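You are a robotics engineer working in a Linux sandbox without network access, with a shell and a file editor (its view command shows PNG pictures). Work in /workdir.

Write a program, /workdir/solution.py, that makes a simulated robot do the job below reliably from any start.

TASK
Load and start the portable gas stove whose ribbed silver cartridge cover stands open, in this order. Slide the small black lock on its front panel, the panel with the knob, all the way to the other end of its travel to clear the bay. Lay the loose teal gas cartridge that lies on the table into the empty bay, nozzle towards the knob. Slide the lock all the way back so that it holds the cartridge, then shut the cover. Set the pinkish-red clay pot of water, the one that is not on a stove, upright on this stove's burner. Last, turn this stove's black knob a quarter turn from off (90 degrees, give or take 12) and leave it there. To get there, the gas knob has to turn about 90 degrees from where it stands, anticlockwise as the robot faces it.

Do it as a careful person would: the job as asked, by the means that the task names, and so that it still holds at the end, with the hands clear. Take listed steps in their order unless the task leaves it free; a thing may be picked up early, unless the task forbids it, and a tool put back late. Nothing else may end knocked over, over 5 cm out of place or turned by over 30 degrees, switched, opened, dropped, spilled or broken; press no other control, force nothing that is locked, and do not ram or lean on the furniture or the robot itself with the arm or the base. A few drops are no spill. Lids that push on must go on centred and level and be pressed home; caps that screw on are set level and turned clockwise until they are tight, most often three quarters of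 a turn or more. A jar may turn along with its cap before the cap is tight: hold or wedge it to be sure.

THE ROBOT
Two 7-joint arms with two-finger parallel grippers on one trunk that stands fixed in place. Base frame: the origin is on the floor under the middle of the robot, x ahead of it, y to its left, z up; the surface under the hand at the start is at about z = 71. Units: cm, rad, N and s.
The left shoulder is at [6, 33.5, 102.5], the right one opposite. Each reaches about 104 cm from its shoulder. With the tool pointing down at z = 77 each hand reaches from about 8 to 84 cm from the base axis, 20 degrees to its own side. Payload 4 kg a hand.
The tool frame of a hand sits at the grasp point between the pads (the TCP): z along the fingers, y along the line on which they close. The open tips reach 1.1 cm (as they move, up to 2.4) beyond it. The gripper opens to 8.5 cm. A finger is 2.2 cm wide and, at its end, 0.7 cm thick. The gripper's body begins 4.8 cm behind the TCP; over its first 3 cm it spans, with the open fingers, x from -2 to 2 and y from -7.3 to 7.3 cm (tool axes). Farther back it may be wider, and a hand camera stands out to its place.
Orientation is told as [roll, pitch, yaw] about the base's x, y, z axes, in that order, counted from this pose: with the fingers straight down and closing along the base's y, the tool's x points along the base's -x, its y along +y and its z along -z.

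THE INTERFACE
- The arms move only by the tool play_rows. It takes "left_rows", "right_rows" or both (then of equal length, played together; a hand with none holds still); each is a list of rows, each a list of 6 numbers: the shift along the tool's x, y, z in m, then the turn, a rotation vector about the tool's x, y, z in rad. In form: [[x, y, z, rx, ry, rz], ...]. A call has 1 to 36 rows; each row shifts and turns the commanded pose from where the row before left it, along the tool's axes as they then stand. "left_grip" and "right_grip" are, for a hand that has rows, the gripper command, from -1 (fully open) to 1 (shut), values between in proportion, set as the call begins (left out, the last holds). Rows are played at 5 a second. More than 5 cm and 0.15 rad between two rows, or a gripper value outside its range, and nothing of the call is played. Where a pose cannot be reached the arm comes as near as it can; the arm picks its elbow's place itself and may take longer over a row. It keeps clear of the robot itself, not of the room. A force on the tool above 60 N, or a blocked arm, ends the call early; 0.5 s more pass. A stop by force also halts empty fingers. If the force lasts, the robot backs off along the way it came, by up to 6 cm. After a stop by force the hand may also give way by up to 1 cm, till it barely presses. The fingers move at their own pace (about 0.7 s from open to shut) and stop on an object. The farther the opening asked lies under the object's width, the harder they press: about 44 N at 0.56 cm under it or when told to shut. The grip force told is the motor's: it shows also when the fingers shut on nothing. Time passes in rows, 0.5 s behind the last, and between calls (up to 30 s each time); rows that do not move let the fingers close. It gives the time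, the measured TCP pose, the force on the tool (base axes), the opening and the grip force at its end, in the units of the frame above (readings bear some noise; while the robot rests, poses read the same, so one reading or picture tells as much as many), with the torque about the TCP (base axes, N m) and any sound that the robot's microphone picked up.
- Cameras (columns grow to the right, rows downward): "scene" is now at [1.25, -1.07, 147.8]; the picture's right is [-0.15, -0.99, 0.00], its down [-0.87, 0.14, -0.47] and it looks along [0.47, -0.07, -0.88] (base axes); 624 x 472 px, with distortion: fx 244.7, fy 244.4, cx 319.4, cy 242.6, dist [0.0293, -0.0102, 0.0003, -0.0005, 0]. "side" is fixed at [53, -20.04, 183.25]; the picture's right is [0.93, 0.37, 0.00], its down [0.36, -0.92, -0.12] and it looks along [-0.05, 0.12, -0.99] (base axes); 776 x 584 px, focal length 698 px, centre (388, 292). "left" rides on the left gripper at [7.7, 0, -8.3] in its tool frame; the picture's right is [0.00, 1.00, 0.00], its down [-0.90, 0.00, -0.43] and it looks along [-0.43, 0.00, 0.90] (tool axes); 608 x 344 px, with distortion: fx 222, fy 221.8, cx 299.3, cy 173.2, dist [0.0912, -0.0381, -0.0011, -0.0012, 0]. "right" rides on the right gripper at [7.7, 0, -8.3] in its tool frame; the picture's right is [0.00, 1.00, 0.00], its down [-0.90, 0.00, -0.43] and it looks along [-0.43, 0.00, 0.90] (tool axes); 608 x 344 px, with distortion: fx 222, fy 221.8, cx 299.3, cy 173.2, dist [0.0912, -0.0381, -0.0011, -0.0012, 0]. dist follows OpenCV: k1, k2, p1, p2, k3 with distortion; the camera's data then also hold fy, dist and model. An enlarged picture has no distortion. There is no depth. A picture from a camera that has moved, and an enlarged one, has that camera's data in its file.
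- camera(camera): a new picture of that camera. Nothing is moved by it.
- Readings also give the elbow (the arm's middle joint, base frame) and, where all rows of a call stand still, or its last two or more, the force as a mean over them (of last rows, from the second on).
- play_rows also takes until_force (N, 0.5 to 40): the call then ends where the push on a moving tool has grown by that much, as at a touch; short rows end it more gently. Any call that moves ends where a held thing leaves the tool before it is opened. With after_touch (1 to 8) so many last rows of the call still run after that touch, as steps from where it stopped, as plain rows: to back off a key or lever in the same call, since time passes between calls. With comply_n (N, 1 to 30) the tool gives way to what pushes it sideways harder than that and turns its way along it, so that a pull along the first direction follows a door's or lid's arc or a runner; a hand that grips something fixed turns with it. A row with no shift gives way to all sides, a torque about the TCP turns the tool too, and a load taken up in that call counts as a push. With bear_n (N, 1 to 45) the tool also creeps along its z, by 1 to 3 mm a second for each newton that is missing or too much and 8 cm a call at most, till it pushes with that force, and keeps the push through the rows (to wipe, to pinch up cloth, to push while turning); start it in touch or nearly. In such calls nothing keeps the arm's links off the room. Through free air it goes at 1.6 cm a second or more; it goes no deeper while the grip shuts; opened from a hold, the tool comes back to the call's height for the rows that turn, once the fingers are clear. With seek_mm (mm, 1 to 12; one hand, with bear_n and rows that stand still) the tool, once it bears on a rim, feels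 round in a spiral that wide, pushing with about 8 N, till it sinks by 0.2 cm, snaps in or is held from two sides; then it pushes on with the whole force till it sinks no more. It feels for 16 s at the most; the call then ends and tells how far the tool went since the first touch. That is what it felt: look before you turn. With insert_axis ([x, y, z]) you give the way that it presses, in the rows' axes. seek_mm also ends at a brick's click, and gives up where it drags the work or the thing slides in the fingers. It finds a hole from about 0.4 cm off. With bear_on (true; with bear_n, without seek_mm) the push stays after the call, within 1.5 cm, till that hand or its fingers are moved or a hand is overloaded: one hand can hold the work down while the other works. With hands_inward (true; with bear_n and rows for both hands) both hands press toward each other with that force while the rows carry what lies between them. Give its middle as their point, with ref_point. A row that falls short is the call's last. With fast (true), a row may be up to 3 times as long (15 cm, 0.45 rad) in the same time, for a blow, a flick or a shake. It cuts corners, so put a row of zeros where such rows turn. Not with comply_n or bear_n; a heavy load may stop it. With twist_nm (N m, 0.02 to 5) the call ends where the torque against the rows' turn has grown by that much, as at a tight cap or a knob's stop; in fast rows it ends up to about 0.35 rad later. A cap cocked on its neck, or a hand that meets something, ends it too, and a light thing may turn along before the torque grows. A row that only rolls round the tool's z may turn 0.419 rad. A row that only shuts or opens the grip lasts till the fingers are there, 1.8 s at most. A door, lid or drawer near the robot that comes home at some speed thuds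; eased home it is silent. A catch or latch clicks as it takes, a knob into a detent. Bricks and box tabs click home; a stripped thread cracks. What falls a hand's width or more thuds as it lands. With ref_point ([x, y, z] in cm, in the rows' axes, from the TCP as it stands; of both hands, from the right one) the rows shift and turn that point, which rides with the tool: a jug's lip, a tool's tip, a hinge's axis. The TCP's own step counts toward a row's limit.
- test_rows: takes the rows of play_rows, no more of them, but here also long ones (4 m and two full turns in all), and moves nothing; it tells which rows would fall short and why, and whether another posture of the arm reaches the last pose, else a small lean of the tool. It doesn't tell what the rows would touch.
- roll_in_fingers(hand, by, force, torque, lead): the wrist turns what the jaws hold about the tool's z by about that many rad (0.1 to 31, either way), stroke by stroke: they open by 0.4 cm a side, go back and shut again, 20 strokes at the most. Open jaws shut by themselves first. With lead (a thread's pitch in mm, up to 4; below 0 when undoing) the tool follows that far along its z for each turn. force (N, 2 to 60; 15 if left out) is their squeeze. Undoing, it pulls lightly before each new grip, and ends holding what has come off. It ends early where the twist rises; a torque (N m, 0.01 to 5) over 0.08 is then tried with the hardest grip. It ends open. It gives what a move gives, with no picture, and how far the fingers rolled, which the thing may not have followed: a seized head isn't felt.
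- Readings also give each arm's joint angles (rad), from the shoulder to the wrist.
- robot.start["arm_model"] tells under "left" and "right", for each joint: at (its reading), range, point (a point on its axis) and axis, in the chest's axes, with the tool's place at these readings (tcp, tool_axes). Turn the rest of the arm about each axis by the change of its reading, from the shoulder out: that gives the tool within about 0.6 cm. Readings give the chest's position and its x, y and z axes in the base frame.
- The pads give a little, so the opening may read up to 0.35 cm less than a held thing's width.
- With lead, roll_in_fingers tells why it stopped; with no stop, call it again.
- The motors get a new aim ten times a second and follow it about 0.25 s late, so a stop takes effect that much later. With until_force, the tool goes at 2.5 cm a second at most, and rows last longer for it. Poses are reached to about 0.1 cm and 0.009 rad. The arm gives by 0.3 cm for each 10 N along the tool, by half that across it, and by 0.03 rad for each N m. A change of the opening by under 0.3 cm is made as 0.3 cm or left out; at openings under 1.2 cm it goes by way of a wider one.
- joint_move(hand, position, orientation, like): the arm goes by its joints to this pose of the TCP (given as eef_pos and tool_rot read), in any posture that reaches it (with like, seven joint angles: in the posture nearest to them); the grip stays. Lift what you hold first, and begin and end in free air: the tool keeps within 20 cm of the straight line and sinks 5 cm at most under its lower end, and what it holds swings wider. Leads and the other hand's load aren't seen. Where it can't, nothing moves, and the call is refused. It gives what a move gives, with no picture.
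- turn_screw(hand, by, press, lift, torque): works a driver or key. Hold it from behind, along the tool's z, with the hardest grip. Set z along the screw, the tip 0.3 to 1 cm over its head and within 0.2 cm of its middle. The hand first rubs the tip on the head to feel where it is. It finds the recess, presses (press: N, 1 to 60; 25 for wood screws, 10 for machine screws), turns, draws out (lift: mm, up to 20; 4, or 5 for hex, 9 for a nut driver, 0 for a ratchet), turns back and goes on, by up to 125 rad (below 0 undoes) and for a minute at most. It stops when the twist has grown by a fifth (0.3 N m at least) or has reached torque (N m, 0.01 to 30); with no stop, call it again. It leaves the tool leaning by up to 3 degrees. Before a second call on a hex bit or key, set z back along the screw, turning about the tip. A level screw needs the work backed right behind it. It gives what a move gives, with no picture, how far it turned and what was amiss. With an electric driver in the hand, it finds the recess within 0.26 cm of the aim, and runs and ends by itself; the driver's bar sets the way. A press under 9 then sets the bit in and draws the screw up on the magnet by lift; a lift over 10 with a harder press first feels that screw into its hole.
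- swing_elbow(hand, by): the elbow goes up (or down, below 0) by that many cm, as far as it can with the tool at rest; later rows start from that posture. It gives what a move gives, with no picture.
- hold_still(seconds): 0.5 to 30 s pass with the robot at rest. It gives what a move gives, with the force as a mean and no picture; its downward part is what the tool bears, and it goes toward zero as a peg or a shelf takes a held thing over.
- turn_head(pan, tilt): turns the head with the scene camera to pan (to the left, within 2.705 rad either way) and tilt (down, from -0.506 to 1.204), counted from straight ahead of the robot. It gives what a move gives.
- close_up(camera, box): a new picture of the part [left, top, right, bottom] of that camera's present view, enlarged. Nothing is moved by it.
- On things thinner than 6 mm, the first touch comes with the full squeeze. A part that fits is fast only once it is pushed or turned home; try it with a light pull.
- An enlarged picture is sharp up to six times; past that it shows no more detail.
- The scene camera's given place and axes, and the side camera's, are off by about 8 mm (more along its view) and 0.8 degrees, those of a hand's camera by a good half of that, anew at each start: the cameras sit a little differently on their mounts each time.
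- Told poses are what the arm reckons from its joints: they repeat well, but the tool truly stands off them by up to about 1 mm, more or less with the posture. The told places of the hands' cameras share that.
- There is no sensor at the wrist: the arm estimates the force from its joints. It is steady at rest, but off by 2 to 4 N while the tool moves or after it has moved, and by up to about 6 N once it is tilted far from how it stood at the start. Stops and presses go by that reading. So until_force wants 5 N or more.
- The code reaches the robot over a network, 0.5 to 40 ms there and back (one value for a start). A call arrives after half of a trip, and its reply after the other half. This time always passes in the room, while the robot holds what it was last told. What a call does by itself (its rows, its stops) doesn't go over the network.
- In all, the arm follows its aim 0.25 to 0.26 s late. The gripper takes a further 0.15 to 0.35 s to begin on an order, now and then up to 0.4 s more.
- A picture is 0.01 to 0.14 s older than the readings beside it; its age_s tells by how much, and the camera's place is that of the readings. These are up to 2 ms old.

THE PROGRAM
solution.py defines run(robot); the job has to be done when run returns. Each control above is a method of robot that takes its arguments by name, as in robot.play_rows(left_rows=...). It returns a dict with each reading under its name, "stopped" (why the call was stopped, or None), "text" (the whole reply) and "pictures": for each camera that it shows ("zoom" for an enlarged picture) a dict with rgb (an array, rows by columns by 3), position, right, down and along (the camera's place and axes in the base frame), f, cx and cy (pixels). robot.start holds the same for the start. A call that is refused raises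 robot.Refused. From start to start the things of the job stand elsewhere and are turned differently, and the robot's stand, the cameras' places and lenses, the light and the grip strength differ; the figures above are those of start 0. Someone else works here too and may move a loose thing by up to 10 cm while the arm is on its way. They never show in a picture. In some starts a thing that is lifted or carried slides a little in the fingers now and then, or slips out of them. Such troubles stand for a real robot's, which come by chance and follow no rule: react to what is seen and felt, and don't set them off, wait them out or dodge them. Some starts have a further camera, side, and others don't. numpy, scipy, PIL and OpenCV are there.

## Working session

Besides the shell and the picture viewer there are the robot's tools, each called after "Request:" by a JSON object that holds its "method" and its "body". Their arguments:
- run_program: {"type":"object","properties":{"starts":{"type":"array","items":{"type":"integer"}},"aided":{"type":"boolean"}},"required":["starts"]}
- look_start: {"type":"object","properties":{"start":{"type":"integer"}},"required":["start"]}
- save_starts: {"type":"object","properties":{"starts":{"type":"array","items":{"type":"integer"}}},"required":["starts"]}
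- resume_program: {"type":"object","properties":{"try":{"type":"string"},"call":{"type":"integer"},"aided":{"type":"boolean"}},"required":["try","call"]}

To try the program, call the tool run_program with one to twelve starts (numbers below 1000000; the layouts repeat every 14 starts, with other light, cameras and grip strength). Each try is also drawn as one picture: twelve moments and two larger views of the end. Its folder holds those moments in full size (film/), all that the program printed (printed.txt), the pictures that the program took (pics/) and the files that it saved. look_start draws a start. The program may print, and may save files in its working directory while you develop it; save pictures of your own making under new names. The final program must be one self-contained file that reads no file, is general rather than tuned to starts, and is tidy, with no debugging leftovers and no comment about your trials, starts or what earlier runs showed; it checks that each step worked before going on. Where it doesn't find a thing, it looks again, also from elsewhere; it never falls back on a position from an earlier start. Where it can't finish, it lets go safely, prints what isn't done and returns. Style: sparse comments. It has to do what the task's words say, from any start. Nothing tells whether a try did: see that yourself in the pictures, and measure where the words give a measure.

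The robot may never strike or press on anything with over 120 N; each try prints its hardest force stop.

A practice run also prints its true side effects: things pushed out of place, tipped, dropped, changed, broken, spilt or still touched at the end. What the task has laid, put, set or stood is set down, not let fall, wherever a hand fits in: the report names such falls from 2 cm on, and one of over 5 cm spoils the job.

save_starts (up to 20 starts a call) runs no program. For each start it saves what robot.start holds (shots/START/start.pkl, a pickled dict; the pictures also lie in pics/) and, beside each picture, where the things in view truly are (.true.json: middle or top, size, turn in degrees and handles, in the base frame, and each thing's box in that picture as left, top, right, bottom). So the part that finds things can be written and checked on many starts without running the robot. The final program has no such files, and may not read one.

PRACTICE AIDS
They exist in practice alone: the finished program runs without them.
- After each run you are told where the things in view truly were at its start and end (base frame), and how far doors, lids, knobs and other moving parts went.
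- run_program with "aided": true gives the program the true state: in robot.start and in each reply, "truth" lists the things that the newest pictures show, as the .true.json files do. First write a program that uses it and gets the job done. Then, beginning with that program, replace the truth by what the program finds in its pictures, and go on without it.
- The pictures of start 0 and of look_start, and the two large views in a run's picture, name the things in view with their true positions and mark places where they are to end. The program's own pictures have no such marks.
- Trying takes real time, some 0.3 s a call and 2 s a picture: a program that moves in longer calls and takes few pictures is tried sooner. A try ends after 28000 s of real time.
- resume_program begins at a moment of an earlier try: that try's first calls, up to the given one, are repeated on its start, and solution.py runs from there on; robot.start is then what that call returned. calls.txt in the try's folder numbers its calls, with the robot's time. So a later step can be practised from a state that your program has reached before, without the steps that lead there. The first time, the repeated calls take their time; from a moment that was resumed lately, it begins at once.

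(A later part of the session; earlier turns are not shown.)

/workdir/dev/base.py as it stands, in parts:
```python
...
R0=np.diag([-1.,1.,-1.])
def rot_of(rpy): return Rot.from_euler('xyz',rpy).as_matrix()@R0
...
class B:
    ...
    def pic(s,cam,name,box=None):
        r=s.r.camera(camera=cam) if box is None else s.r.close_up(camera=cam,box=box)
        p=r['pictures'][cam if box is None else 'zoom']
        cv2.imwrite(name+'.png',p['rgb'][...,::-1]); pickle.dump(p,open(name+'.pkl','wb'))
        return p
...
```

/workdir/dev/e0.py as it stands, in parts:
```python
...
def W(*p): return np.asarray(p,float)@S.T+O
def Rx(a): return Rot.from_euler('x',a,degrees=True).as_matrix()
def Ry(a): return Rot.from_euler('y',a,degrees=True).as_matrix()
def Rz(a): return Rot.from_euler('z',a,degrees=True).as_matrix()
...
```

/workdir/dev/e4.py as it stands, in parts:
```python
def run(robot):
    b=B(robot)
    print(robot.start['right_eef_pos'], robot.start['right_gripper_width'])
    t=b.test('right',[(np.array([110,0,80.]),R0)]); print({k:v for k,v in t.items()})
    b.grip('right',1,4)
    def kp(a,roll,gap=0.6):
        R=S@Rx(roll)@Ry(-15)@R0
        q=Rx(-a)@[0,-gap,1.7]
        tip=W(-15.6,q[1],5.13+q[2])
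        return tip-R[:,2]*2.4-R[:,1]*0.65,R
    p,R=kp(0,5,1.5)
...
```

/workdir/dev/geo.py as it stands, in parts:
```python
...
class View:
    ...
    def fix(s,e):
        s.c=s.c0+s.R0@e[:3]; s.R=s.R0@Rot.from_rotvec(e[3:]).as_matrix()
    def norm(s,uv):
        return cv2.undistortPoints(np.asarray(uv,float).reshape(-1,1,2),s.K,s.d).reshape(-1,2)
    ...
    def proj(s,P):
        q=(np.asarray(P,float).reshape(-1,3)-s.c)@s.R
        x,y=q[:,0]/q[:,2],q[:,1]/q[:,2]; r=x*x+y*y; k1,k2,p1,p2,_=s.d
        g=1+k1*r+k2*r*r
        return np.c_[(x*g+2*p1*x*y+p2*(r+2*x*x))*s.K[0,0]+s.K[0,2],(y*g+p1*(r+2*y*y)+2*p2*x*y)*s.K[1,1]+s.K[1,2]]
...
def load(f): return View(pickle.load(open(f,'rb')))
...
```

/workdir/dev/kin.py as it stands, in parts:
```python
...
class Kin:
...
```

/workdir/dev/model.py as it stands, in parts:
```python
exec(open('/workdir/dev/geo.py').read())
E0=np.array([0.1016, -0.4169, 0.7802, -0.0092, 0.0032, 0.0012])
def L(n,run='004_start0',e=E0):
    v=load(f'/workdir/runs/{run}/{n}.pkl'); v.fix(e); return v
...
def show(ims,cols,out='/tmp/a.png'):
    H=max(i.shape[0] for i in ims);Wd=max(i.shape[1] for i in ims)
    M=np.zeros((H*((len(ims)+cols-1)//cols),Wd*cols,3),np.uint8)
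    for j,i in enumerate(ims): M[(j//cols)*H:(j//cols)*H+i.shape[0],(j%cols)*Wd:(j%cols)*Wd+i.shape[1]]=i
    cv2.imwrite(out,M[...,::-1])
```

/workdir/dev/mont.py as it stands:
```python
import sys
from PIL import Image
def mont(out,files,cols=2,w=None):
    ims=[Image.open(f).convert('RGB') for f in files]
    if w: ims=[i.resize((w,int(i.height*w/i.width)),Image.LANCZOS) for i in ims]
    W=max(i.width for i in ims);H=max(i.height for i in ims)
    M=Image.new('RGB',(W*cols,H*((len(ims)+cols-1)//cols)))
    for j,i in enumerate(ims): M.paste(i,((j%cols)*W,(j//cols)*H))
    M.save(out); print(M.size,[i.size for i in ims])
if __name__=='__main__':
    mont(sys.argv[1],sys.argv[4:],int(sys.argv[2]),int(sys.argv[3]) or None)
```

View /tmp/a.png

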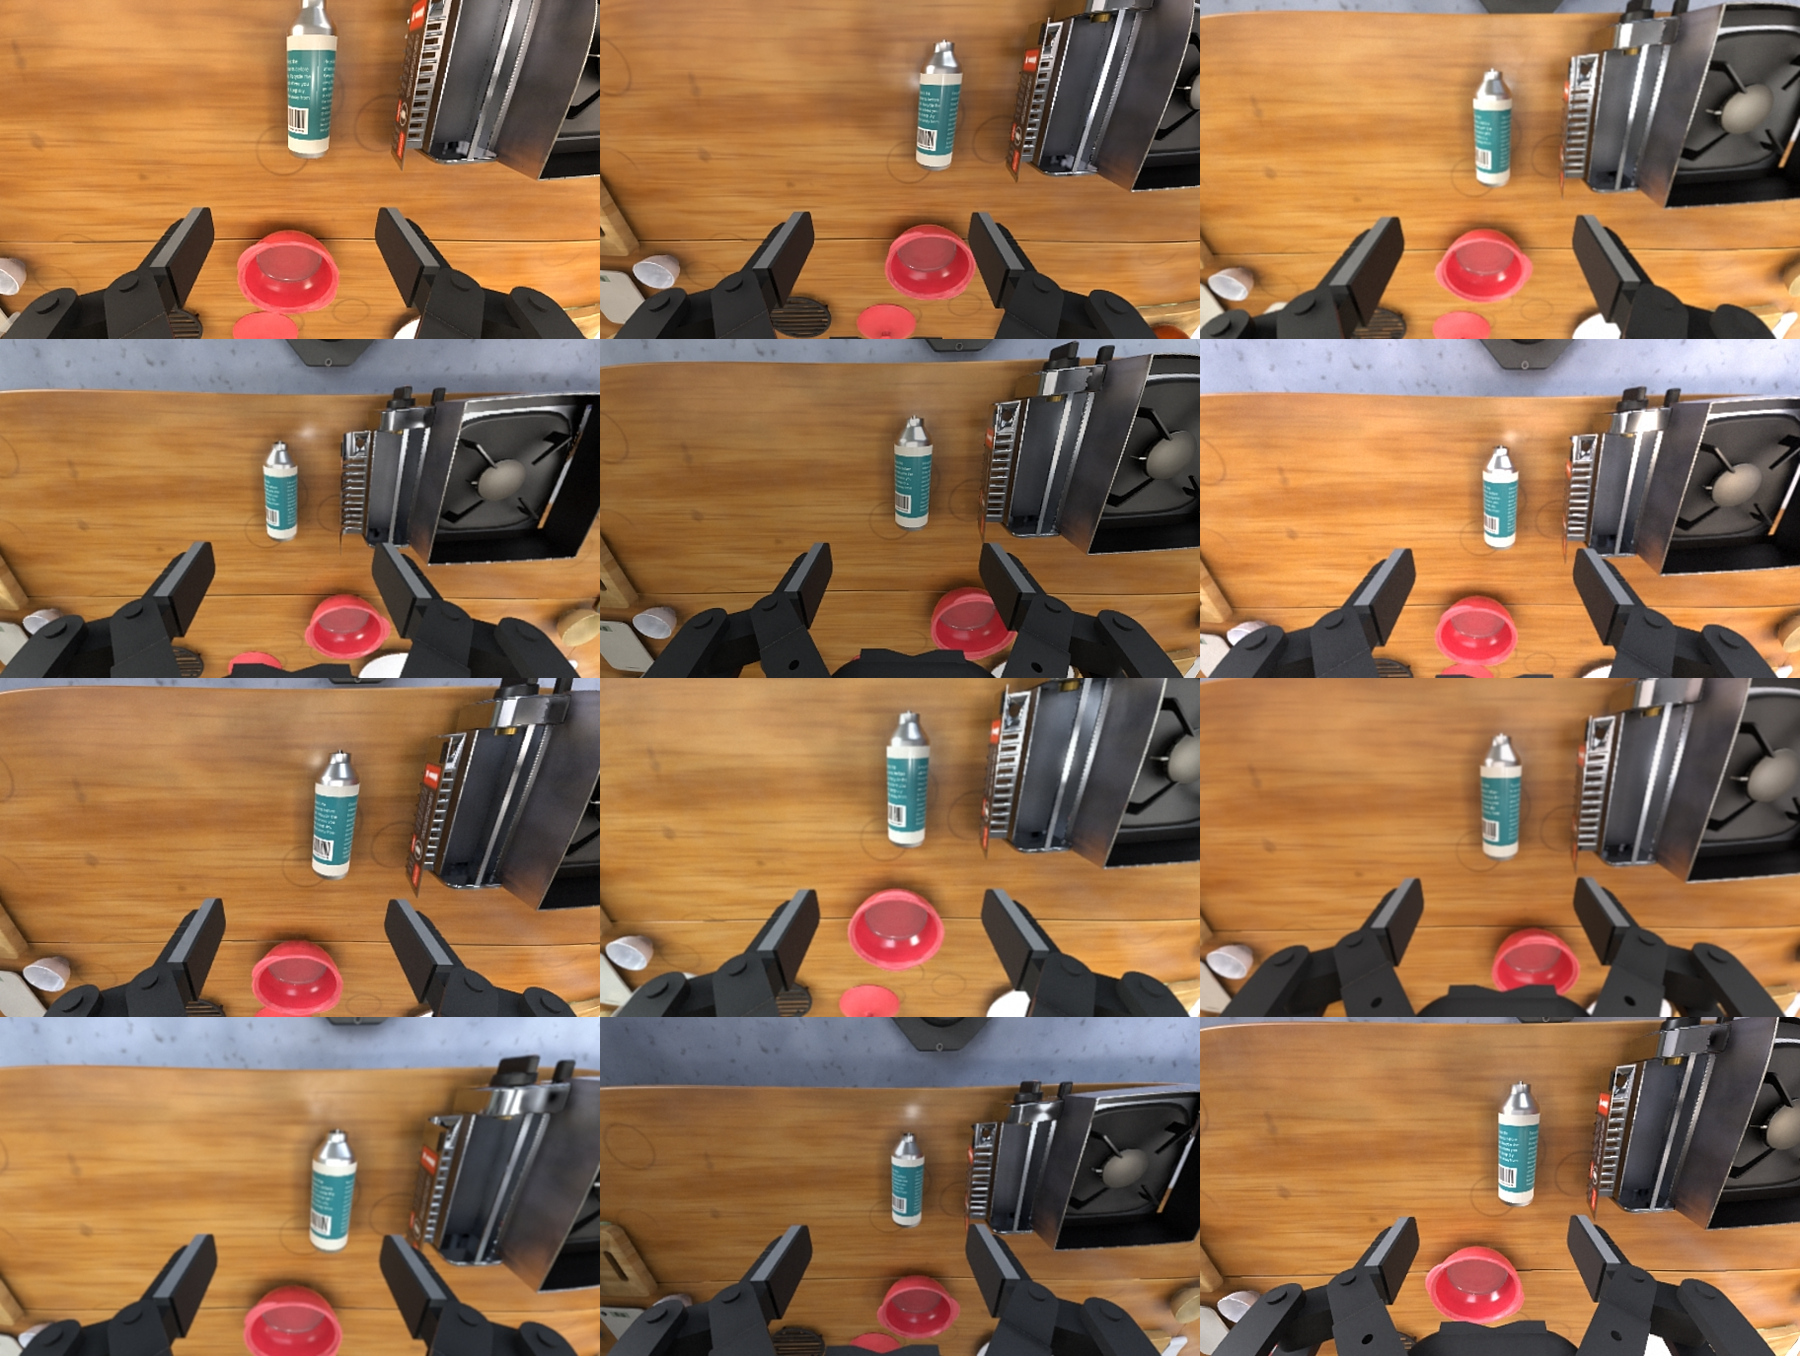

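```bash
cd /workdir; ls runs/004_start0/*.png | xargs -n1 basename | tr '\n' ' '; python dev/mont.py /tmp/a.png 3 608 runs/004_start0/v{0,1,2,3,4,5,6,7,8,9,10,11}.png; python - <<'E'
exec(open('dev/model.py').read())
def tiplen(op): return 1.1+np.sqrt(5.715**2-(op/2-.5)**2)-4.3
import glob
ims=[]
for g in ('-1','0','1'):
    v=L('fing'+g); Rt=v.R0@CAMR.T; U,_,V=np.linalg.svd(Rt); Rt=U@V; t=v.c0-Rt@np.array([7.71,0,-8.33])
    op=(1-float(g))*4.26; z=tiplen(op)
    im=cv2.resize(v.rgb,None,fx=4,fy=4,interpolation=cv2.INTER_CUBIC); im=(255*(im/255)**.6).astype(np.uint8)
    for s in(-1,1):
        for P in ([[1.1,op/2,z],[1.1,op/2+.7,z],[1.1,op/2+.7,z-3.75],[1.1,op/2,z-3.75]],[[1.1,op/2,z],[-1.1,op/2,z],[-1.1,op/2,z-3.75],[1.1,op/2,z-3.75]]):
            P=np.array(P)*[1,s,1]; q=(v.proj(P@Rt.T+t)+.5)*4-.5
            cv2.polylines(im,[np.int32(q*16)],True,(0,255,0),1,cv2.LINE_AA,4)
    ims.append(im[640:1200,520:1900])
show(ims,1,'/tmp/b.png')
E
```

```text
film.png fing-0.5.png fing-1.png fing0.5.png fing0.png fing1.png shape-0.5.png shape-1.png shape0.png shape1.png side_a.png side_b.png side_c.png side_d.png v0.png v1.png v10.png v11.png v12.png v13.png v14.png v15.png v2.png v3.png v4.png v5.png v6.png v7.png v8.png v9.png z10.png z11.png z12.png z13.png z14.png z15.png z2.png z3.png z4.png z5.png z6.png z7.png z8.png z9.png (1824, 1376) [(608, 344), (608, 344), (608, 344), (608, 344), (608, 344), (608, 344), (608, 344), (608, 344), (608, 344), (608, 344), (608, 344), (608, 344)]
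```

View /tmp/a.png

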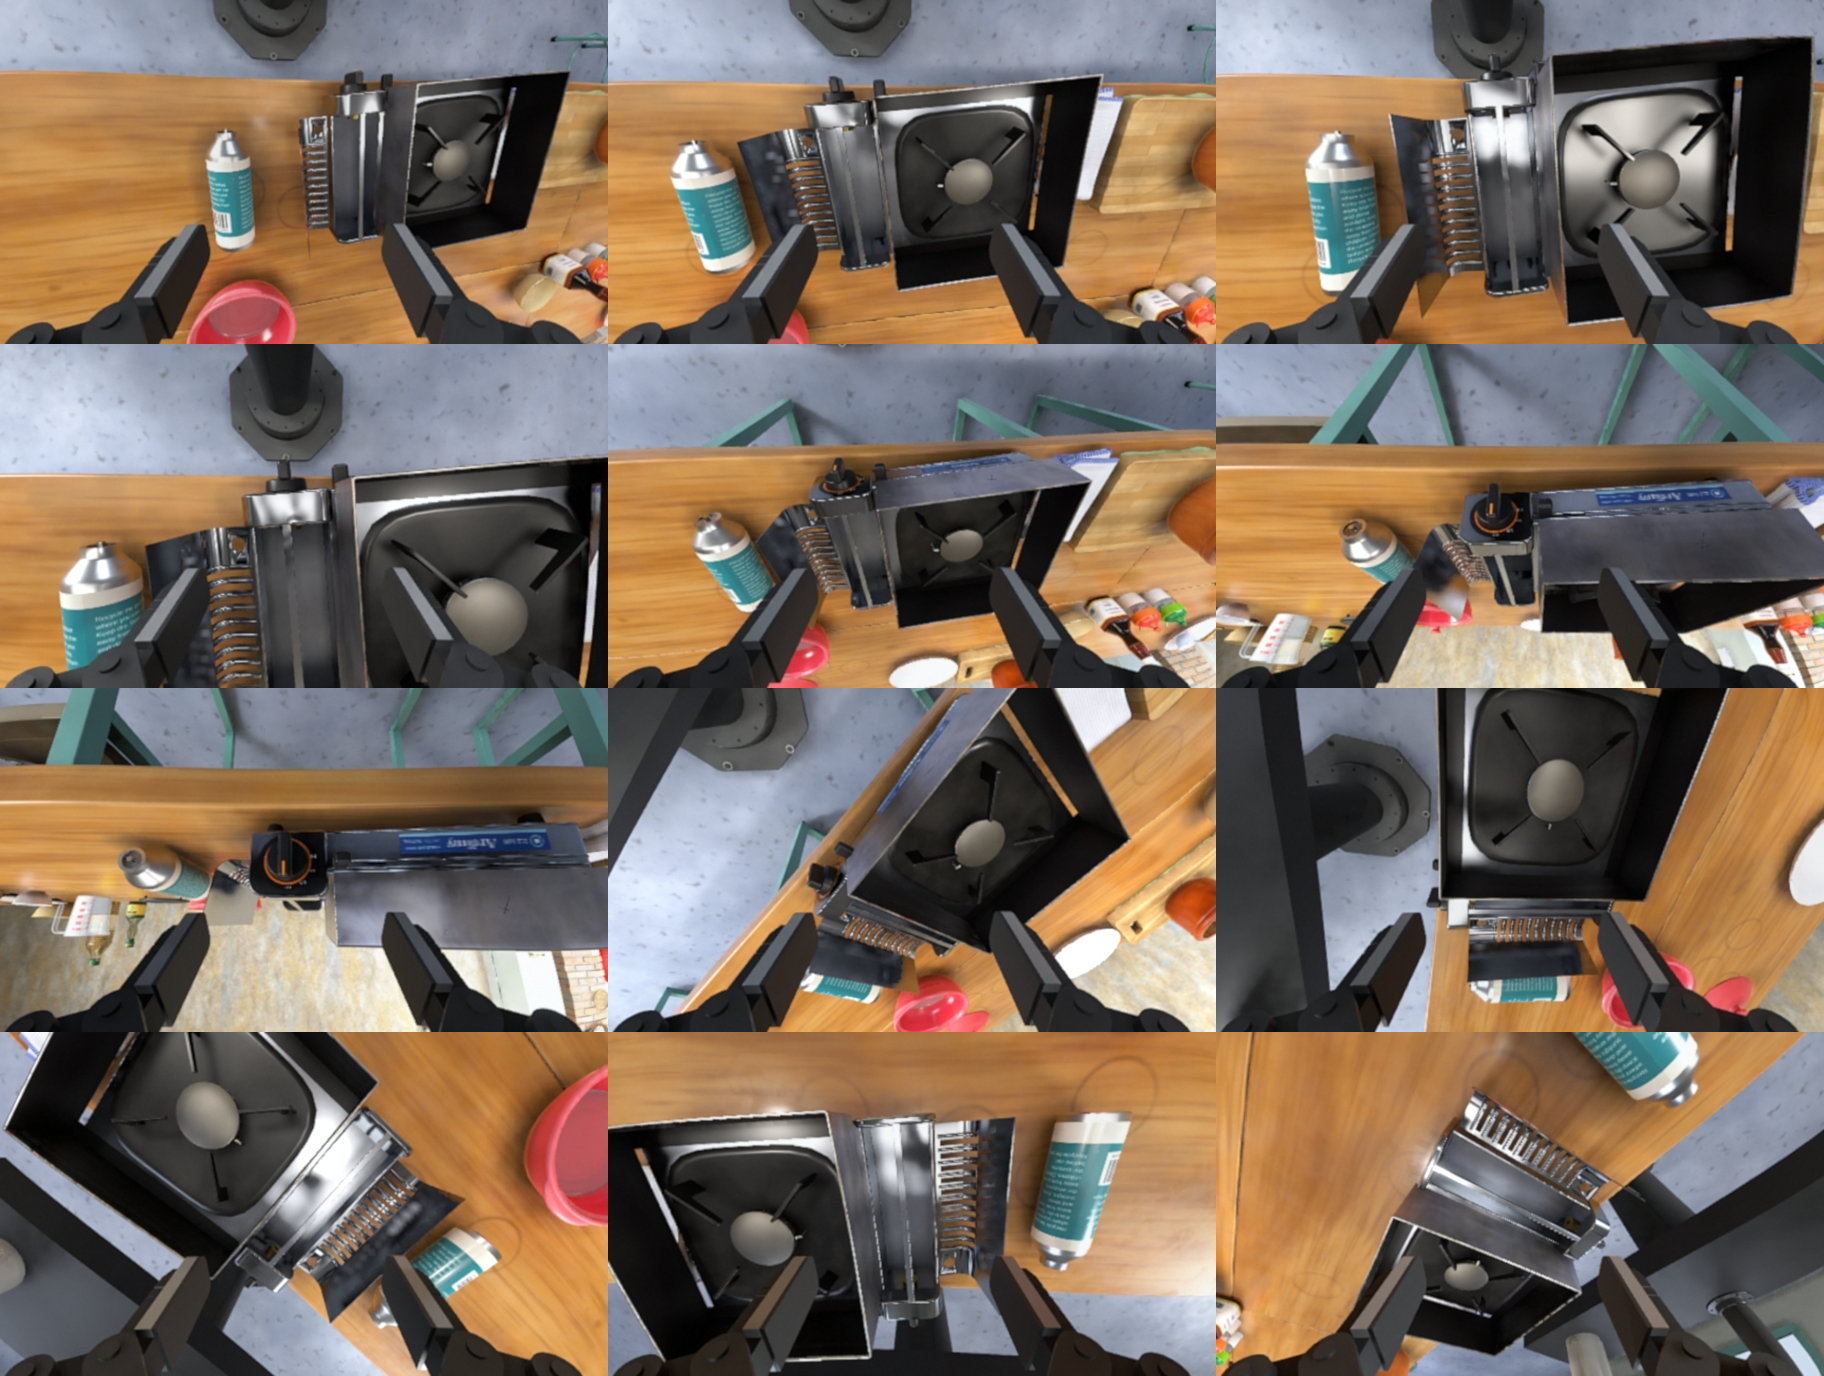

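View /tmp/b.png

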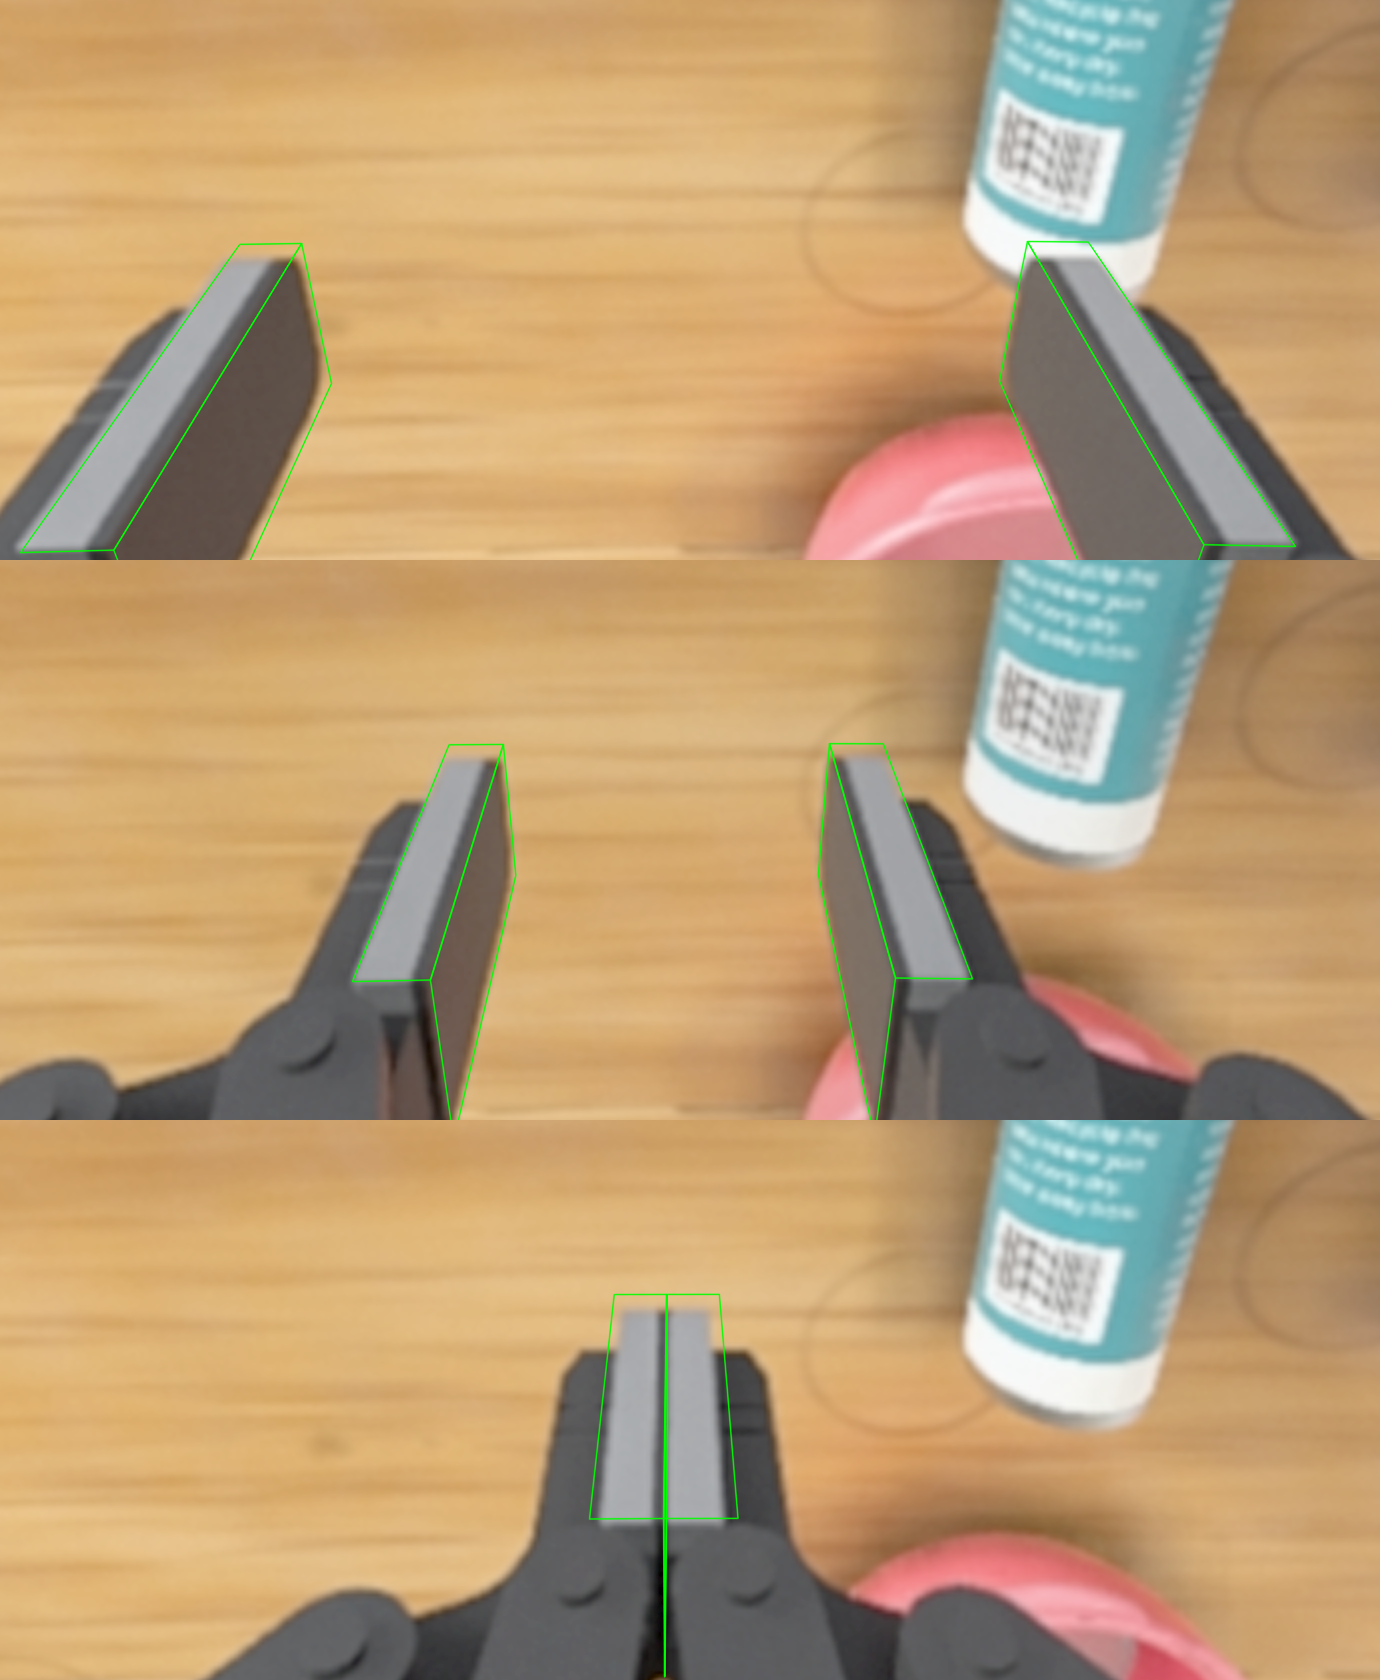

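```bash
cd /workdir; python - <<'E'
import json,glob
for s in range(14):
    T={}
    for f in glob.glob(f'shots/{s}/pics/*.true.json'):
        d=json.load(open(f))
        for t in (d if isinstance(d,list) else d['things']): T[t['name']]=t
    g=lambda n:(T[n].get('centre') or T[n].get('top'))
    print(s,'burner',g('first stove burner'),T['first stove burner']['yaw'],'guard',g('wind guard'),'cart',g('gas cartridge'),T['gas cartridge']['yaw'],'pot',g('clay pot'),T['clay pot']['yaw'])
    if s in(0,10): print({n:g(n) for n in T})
E
python dev/mont.py /tmp/a.png 3 600 shots/{1,4,5,6,9,10}/pics/000_scene.png
```

```text
0 burner [48.7, 21.2, 80.9] -86.0 guard [48.7, 21.2, 80.9] cart [52.8, -17.0, 74.2] -90.0 pot [81.6, -16.5, 74.5] -175.0
{'cartridge lock': [43.9, 6.1, 78.2], 'gas cartridge': [52.8, -17.0, 74.2], 'first stove cartridge bay': [51.1, 4.2, 72.9], 'cartridge cover': [51.8, -4.2, 77.3], 'clay pot': [81.6, -16.5, 74.5], 'first stove burner': [48.7, 21.2, 80.9], 'gas knob': [36.0, 2.9, 76.1], 'wind guard': [48.7, 21.2, 80.9], 'gas stove': [49.0, 16.4, 76.0], 'folded hand towel': [46.1, 43.1, 72.2]}
1 burner [43.7, 26.2, 80.9] -86.0 guard [43.7, 26.2, 80.9] cart [47.8, -12.0, 74.2] -90.0 pot [84.1, -15.3, 74.5] 48.0
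2 burner [43.7, 21.2, 80.9] -86.0 guard [43.7, 21.2, 80.9] cart [47.8, -17.0, 74.2] -90.0 pot [82.1, -16.6, 74.5] -143.0
3 burner [43.7, 26.2, 80.9] -86.0 guard [43.7, 26.2, 80.9] cart [47.8, -12.0, 74.2] -90.0 pot [80.1, -14.2, 74.5] -83.0
4 burner [48.7, 21.2, 80.9] -86.0 guard [48.7, 21.2, 80.9] cart [52.8, -17.0, 74.2] -90.0 pot [90.9, -0.3, 74.5] -78.0
5 burner [48.7, 16.2, 80.9] -86.0 guard [48.7, 16.2, 80.9] cart [52.8, -22.0, 74.2] -90.0 pot [89.8, -7.0, 74.5] -174.0
6 burner [48.7, 26.2, 80.9] -86.0 guard [48.7, 26.2, 80.9] cart [52.8, -12.0, 74.2] -90.0 pot [88.4, -17.5, 74.5] -151.0
7 burner [48.7, 21.2, 80.9] -86.0 guard [48.7, 21.2, 80.9] cart [52.8, -17.0, 74.2] -90.0 pot [91.0, -22.9, 74.5] -132.0
8 burner [43.7, 16.2, 80.9] -86.0 guard [43.7, 16.2, 80.9] cart [47.8, -22.0, 74.2] -90.0 pot [78.1, -24.0, 74.5] 178.0
9 burner [48.7, 21.2, 80.9] -86.0 guard [48.7, 21.2, 80.9] cart [52.8, -17.0, 74.2] -90.0 pot [92.1, -8.9, 74.5] -1.0
10 burner [53.7, 21.2, 80.9] -86.0 guard [53.7, 21.2, 80.9] cart [57.8, -17.0, 74.2] -90.0 pot [89.2, -23.4, 74.5] 44.0
{'cartridge lock': [48.9, 6.1, 78.2], 'gas cartridge': [57.8, -17.0, 74.2], 'first stove cartridge bay': [56.1, 4.2, 72.9], 'cartridge cover': [56.8, -4.2, 77.3], 'clay pot': [89.2, -23.4, 74.5], 'first stove burner': [53.7, 21.2, 80.9], 'gas knob': [41.0, 2.9, 76.1], 'wind guard': [53.7, 21.2, 80.9], 'gas stove': [54.0, 16.4, 76.0], 'folded hand towel': [51.1, 43.1, 72.2]}
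11 burner [48.7, 21.2, 80.9] -86.0 guard [48.7, 21.2, 80.9] cart [52.8, -17.0, 74.2] -90.0 pot [90.4, -13.7, 74.5] -80.0
12 burner [48.7, 21.2, 80.9] -86.0 guard [48.7, 21.2, 80.9] cart [52.8, -17.0, 74.2] -90.0 pot [84.0, -25.3, 74.5] -117.0
13 burner [53.7, 21.2, 80.9] -85.0 guard [53.7, 21.2, 80.9] cart [57.9, -17.0, 74.2] -90.0 pot [84.8, -17.1, 74.5] 8.0
(1800, 906) [(600, 453), (600, 453), (600, 453), (600, 453), (600, 453), (600, 453)]
```

View /tmp/a.png

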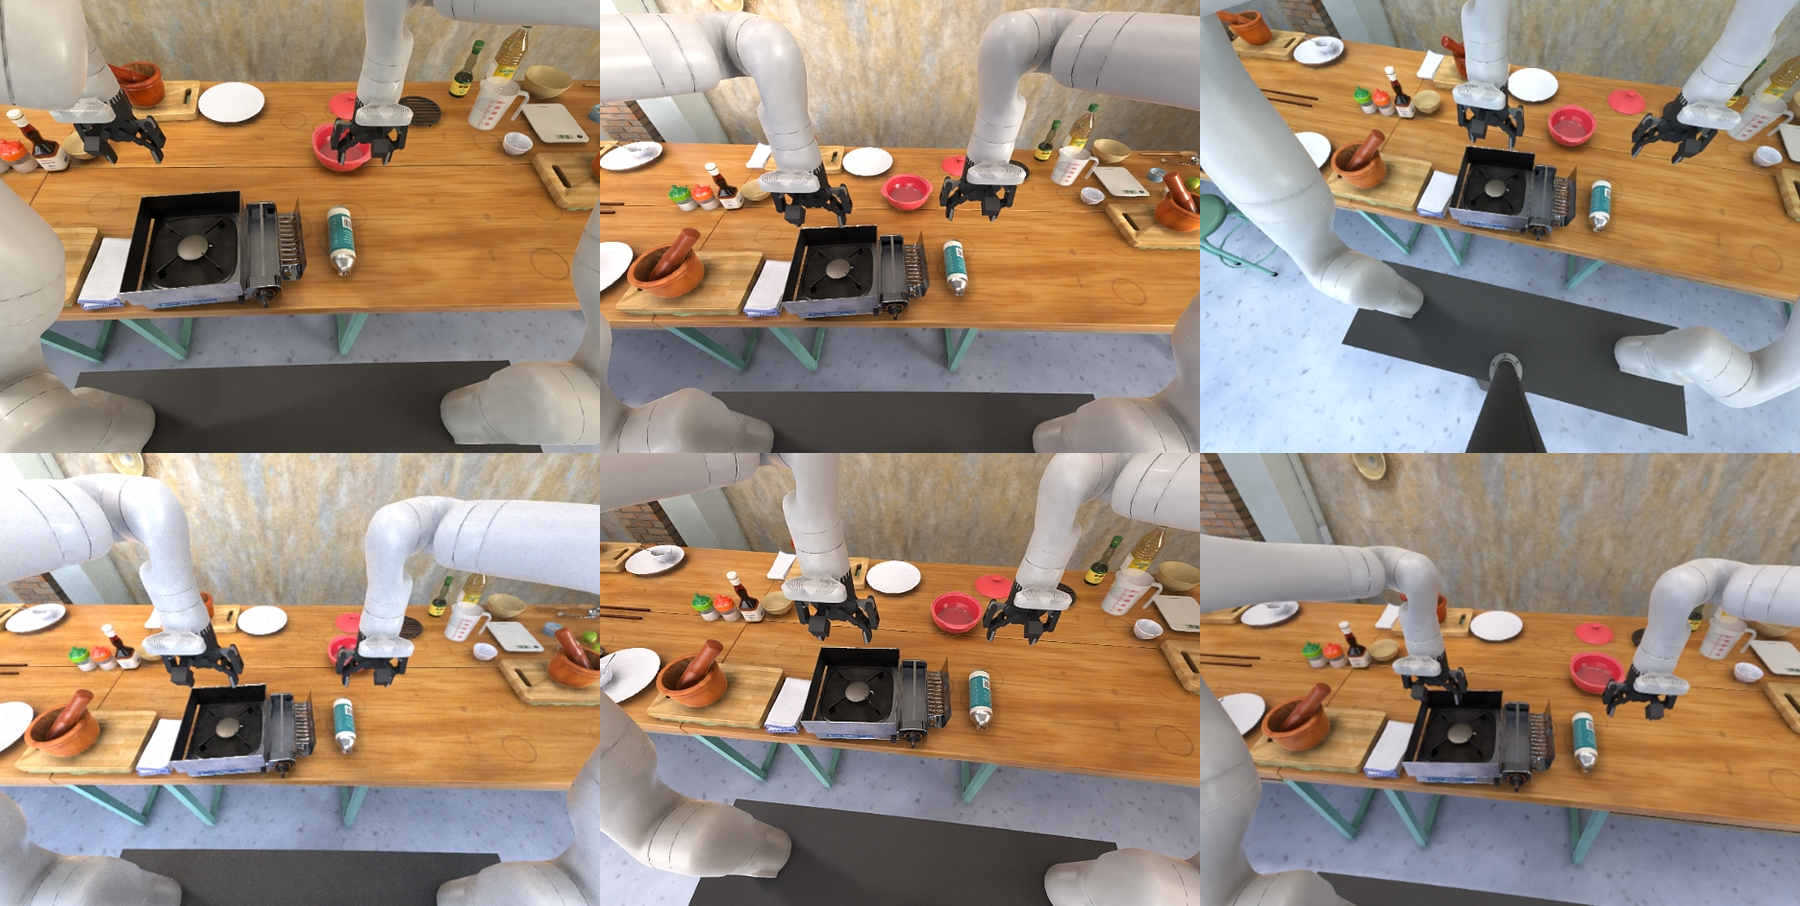

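```bash
cd /workdir; ls runs/010_start0/pics | head -8; cat runs/010_start0/pics/$(ls runs/010_start0/pics | grep -v true | grep json | head -1) | tr -d ' \n' | cut -c1-600; echo; cat dev/fit2d.py; python - <<'E'
exec(open('dev/kin.py').read()); exec(open('dev/e0.py').read())
np.set_printoptions(precision=2,suppress=True,linewidth=200)
d=pickle.load(open('shots/0/start.pkl','rb')); k=Kin(d,'right'); print(k.lim.T, k.q0)
for c in ([92.1,-8.9],[90.9,-.3],[91,-22.9],[78,-24],[100,-5]):
    print(c)
    for az in (-210,-180,-150,-120,-90,-60):
        o=[]
        for lean,pit in ((15,0),(20,0),(15,15),(15,30),(15,40),(15,-15),(15,-30)):
            R=Rz(az+90)@Rx(lean)@Ry(-pit)@R0; p=np.r_[c,71]+Rz(az)@[8.9,0,5.4]
            o.append(np.linalg.norm(p-31*R[:,2]-[6,-33.5,102.5]))
        print('  ',az,np.round(o,1))
E
```

```text
156_side.json
156_side.png
160_side.json
160_side.png
164_right.json
164_right.png
166_side.json
166_side.png
{"position":[53.0,-20.04,183.25],"right":[0.9308,0.3655,0.0],"down":[0.3626,-0.9236,-0.1246],"along":[-0.0456,0.116,-0.9922],"f":697.7,"cx":388.0,"cy":292.0,"age_s":0.087}

import numpy as np, cv2
from scipy.optimize import differential_evolution
def seg(a,b,n=25): return np.linspace(a,b,n)
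def finger(op):
    h=op/2; ry=3.76-(4.26-h); rz=np.sqrt(5.715**2-ry**2); dz=rz-4.3
    ang=np.arctan2(rz,ry)-np.arctan2(4.3,3.76)
    tip=1.1+dz
    oj=np.array([h+2.53,tip-5.1]); dr=np.array([3.06+3.15*np.cos(ang)+.38*np.sin(ang),-8.35+3.15*np.sin(ang)-.38*np.cos(ang)-.3])
    P=np.vstack([seg((h,tip),(h+.7,tip),5),seg((h+.7,tip),(h+.7,tip-.65),4),seg((h+.7,tip-.65),(h+1.0,tip-.65),3),seg((h+1,tip-.65),(h+1.35,tip-1.4),6),seg((h+1.35,tip-1.4),(h+1.35,tip-3.2)),seg((h+1.35,tip-3.2),oj+[.2,.55])])
    t=np.linspace(-1.5,1.5,12)
    P=np.vstack([P,oj+.58*np.c_[np.cos(t),np.sin(t)],dr+.55*np.c_[np.cos(t),np.sin(t)],seg(oj+[.58,0],dr+[.55,0])])
    return np.vstack([P,P*[-1,1]])
OB=[((4.8,13.5),(5.0,6.5)),((3.75,8.85),(4.5,8.85)),((3.7,6.3),(5,6.3)),((3.7,6.3),(3.6,2)),((-3.6,5.55),(-3.8,5.55)),((-3.6,5.55),(-3.6,2)),((-3.8,4.4),(-8.8,4.4)),((-8.8,4.4),(-10.25,11.5))]
def dist(P,ob=OB):
    D=[]
    for a,b in ob:
        a=np.array(a);b=np.array(b);t=np.clip((P-a)@(b-a)/((b-a)@(b-a)),0,1)
        D.append(np.linalg.norm(P-a-t[:,None]*(b-a),axis=1).min())
    return np.array(D)
def place(op,th,d,v0,w0):
    F=finger(op);y=F[:,0];b=d-F[:,1]
    return np.c_[v0+y*np.cos(th)-b*np.sin(th),w0+y*np.sin(th)+b*np.cos(th)]
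def clear(th,d,v0,w0,op2=6.9):
    return np.minimum(np.minimum(dist(place(6.35,th,d,v0,w0)),dist(place(op2,th,d,v0,w0))),dist(np.array([[v0,w0]]))-3.2+.15)
if __name__=='__main__':
  for d in (1.0,1.4):
    for w0 in (6,6.5,7,7.5,8,8.5,9,9.5):
        best=max((clear(np.radians(t),d,v,w0).min(),t,v) for t in range(4,36,2) for v in np.arange(-2.5,.5,.1))
        print(d,w0,np.round(best,2),clear(np.radians(best[1]),d,best[2],w0).round(2))
[[-3.05 -2.2  -3.05  0.03 -3.05 -2.04 -3.05]
 [ 3.05  2.2   3.05  2.53  3.05  2.04  3.05]] [-0.04  0.35 -0.71  1.45  0.23  1.43  2.47]
[92.1, -8.9]
   -210 [78.8 77.3 85.6 92.4 96.7 72.5 67.4]
   -180 [73.5 71.1 76.8 80.9 83.9 71.5 70.8]
   -150 [73.3 70.9 71.6 71.3 71.9 76.3 80.2]
   -120 [78.4 76.8 72.3 67.4 65.1 85.  91.7]
   -90 [ 86.5  86.3  78.5  71.1  66.9  94.5 102. ]
   -60 [ 95.2  96.2  87.7  80.7  76.4 102.4 109.1]
[90.9, -0.3]
   -210 [ 81.8  80.5  88.9  95.9 100.3  75.   69.2]
   -180 [75.7 73.4 79.8 84.5 87.8 72.8 71.3]
   -150 [74.6 72.  73.7 74.3 75.4 76.7 79.8]
   -120 [78.7 77.  73.3 69.1 67.3 84.9 91.2]
   -90 [ 86.5  86.1  78.7  71.5  67.5  94.4 101.9]
   -60 [ 95.3  96.1  87.6  80.3  75.9 102.8 109.7]
[91, -22.9]
   -210 [73.  71.2 79.  85.2 89.3 67.7 63.7]
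   -180 [69.  66.4 70.9 73.9 76.4 68.5 69.3]
   -150 [70.5 68.2 67.3 65.5 65.3 74.8 79.8]
   -120 [76.7 75.6 69.8 63.8 60.8 84.  91.2]
   -90 [ 85.3  85.5  77.3  69.7  65.3  93.3 100.6]
   -60 [ 93.6  95.   86.8  80.2  76.3 100.3 106.4]
[78, -24]
   -210 [60.2 58.5 66.4 72.9 77.1 54.7 50.7]
   -180 [56.  53.4 58.1 61.5 64.2 55.4 56.5]
   -150 [57.5 55.2 54.3 52.7 52.7 61.9 67.1]
   -120 [63.9 62.8 56.8 50.8 47.8 71.2 78.4]
   -90 [72.5 72.8 64.4 56.9 52.5 80.4 87.7]
   -60 [80.7 82.1 74.  67.6 63.8 87.3 93.4]
[100, -5]
   -210 [ 87.6  86.1  94.4 101.2 105.4  81.3  76.1]
   -180 [82.3 79.8 85.6 89.7 92.7 80.1 79.2]
   -150 [81.9 79.4 80.3 80.1 80.7 84.7 88.3]
   -120 [86.7 85.1 80.8 76.1 73.8 93.2 99.7]
   -90 [ 94.8  94.5  86.8  79.5  75.4 102.7 110.2]
   -60 [103.5 104.4  95.9  88.8  84.5 110.8 117.5]
```

```bash
cd /workdir; cat > dev/m2.py <<'E'
exec(open('/workdir/dev/geo.py').read()); exec(open('/workdir/dev/e0.py').read())
np.set_printoptions(precision=3,suppress=True,linewidth=200)
E0=np.array([0.1016, -0.4169, 0.7802, -0.0092, 0.0032, 0.0012])
def L(n,run='004',e=E0):
    v=load(f'/workdir/runs/{run}_start0/{n}.pkl'); v.fix(e); return v
ms=[];Rs=[]
for s in range(14):
    d=pickle.load(open(f'/workdir/shots/{s}/start.pkl','rb')); v=View(d['pictures']['right']); R=rot_of(d['right_tool_rot'])
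    ms.append(R.T@(v.c0-d['right_eef_pos'])); Rs.append(R.T@v.R0)
MP=np.mean(ms,0); MR=Rot.from_matrix(Rs).mean().as_matrix()
def tool(v):
    R=v.R0@MR.T; return v.c0-R@MP,R
def plane(v,f,ra,rb,s=40,gam=.7,tick=1):
    A,Bb=np.meshgrid(np.arange(ra[0]*s,ra[1]*s)/s,np.arange(rb[0]*s,rb[1]*s)/s)
    m=v.proj(f(A.ravel(),Bb.ravel())).reshape(*A.shape,2).astype(np.float32)
    w=cv2.remap(v.rgb,m[...,0],m[...,1],cv2.INTER_CUBIC); w=(255*(w/255)**gam).astype(np.uint8)
    for k in range(ra[0],ra[1]):
        w[::6,(k-ra[0])*s]=(0,255,0)
        if k%tick==0: cv2.putText(w,str(k),((k-ra[0])*s+2,12),0,.4,(255,255,0))
    for k in range(rb[0],rb[1]):
        w[(k-rb[0])*s,::6]=(0,255,0)
        if k%tick==0: cv2.putText(w,str(k),(2,(k-rb[0])*s+12),0,.4,(255,255,0))
    return w
def show(ims,cols,out='/tmp/a.png'):
    H=max(i.shape[0] for i in ims);Wd=max(i.shape[1] for i in ims)
    M=np.zeros((H*((len(ims)+cols-1)//cols),Wd*cols,3),np.uint8)
    for j,i in enumerate(ims): M[(j//cols)*H:(j//cols)*H+i.shape[0],(j%cols)*Wd:(j%cols)*Wd+i.shape[1]]=i
    cv2.imwrite(out,M[...,::-1])
E
python - <<'E'
exec(open('dev/m2.py').read())
print(MP,MR)
def edges(x,p):
    g=np.gradient(cv2.GaussianBlur(p[None].astype(np.float32),(0,0),2)[0]); return round(x[g.argmax()],3),round(x[g.argmin()],3)
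for g in ('-1','-0.5','0','0.5','1'):
    v=L('fing'+g); t,R=tool(v); op=(1-float(g))*4.26; z=tiplen(op)
    for s in (-1,1):
        Y,Z=np.meshgrid(np.arange(-.1 if op==0 else -.3,1,.01),np.arange(-4.3,.5,.01))
        P=np.c_[np.full(Y.size,1.1),s*(op/2+Y.ravel()),z+Z.ravel()]@R.T+t
        m=v.proj(P).reshape(*Y.shape,2).astype(np.float32); b=cv2.remap(v.rgb[...,2].astype(np.float32),m[...,0],m[...,1],cv2.INTER_CUBIC)
        zz=Z[:,0];yy=Y[0]
        print(g,s,'y base',edges(yy,b[(zz>-3.5)&(zz<-2.8)].mean(0)),'y tip',edges(yy,b[(zz>-1.8)&(zz<-1.1)].mean(0)),'z',edges(zz,b[:,(yy>.3)&(yy<.55)].mean(1)))
ims=[]
for n in ('v5','v6','v4'):
    v=L(n); ims.append(plane(v,lambda a,b:W(*np.c_[np.full(a.size,-12.9),-a,-b].T.tolist()).reshape(-1,3) if 0 else np.c_[np.full(a.size,-12.9),-a,-b]@S.T+O,(-30,6),(-10,0),40,tick=2))
show(ims,1)
E
```

```text
[ 7.708  0.006 -8.331] [[ 0.    -0.903 -0.43 ]
 [ 1.     0.    -0.   ]
 [ 0.    -0.43   0.903]]
-1 -1 y base (np.float64(0.23), np.float64(0.75)) y tip (np.float64(0.22), np.float64(0.75)) z (np.float64(-3.73), np.float64(-0.33))
-1 1 y base (np.float64(0.2), np.float64(0.73)) y tip (np.float64(0.2), np.float64(0.73)) z (np.float64(-3.73), np.float64(0.06))
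-0.5 -1 y base (np.float64(0.22), np.float64(0.75)) y tip (np.float64(0.23), np.float64(0.76)) z (np.float64(-3.77), np.float64(-0.19))
-0.5 1 y base (np.float64(0.2), np.float64(0.73)) y tip (np.float64(0.2), np.float64(0.73)) z (np.float64(-3.76), np.float64(-0.19))
0 -1 y base (np.float64(0.18), np.float64(0.7)) y tip (np.float64(0.18), np.float64(0.71)) z (np.float64(-3.76), np.float64(-0.22))
0 1 y base (np.float64(0.15), np.float64(0.68)) y tip (np.float64(0.15), np.float64(0.68)) z (np.float64(-3.76), np.float64(-0.31))
0.5 -1 y base (np.float64(0.18), np.float64(0.7)) y tip (np.float64(0.17), np.float64(0.71)) z (np.float64(-3.78), np.float64(-0.25))
0.5 1 y base (np.float64(0.15), np.float64(0.68)) y tip (np.float64(0.15), np.float64(0.68)) z (np.float64(-3.77), np.float64(-0.45))
1 -1 y base (np.float64(0.11), np.float64(-0.04)) y tip (np.float64(0.1), np.float64(-0.03)) z (np.float64(-3.8), np.float64(-0.52))
1 1 y base (np.float64(0.04), np.float64(0.57)) y tip (np.float64(0.03), np.float64(0.58)) z (np.float64(-3.81), np.float64(-0.53))
```

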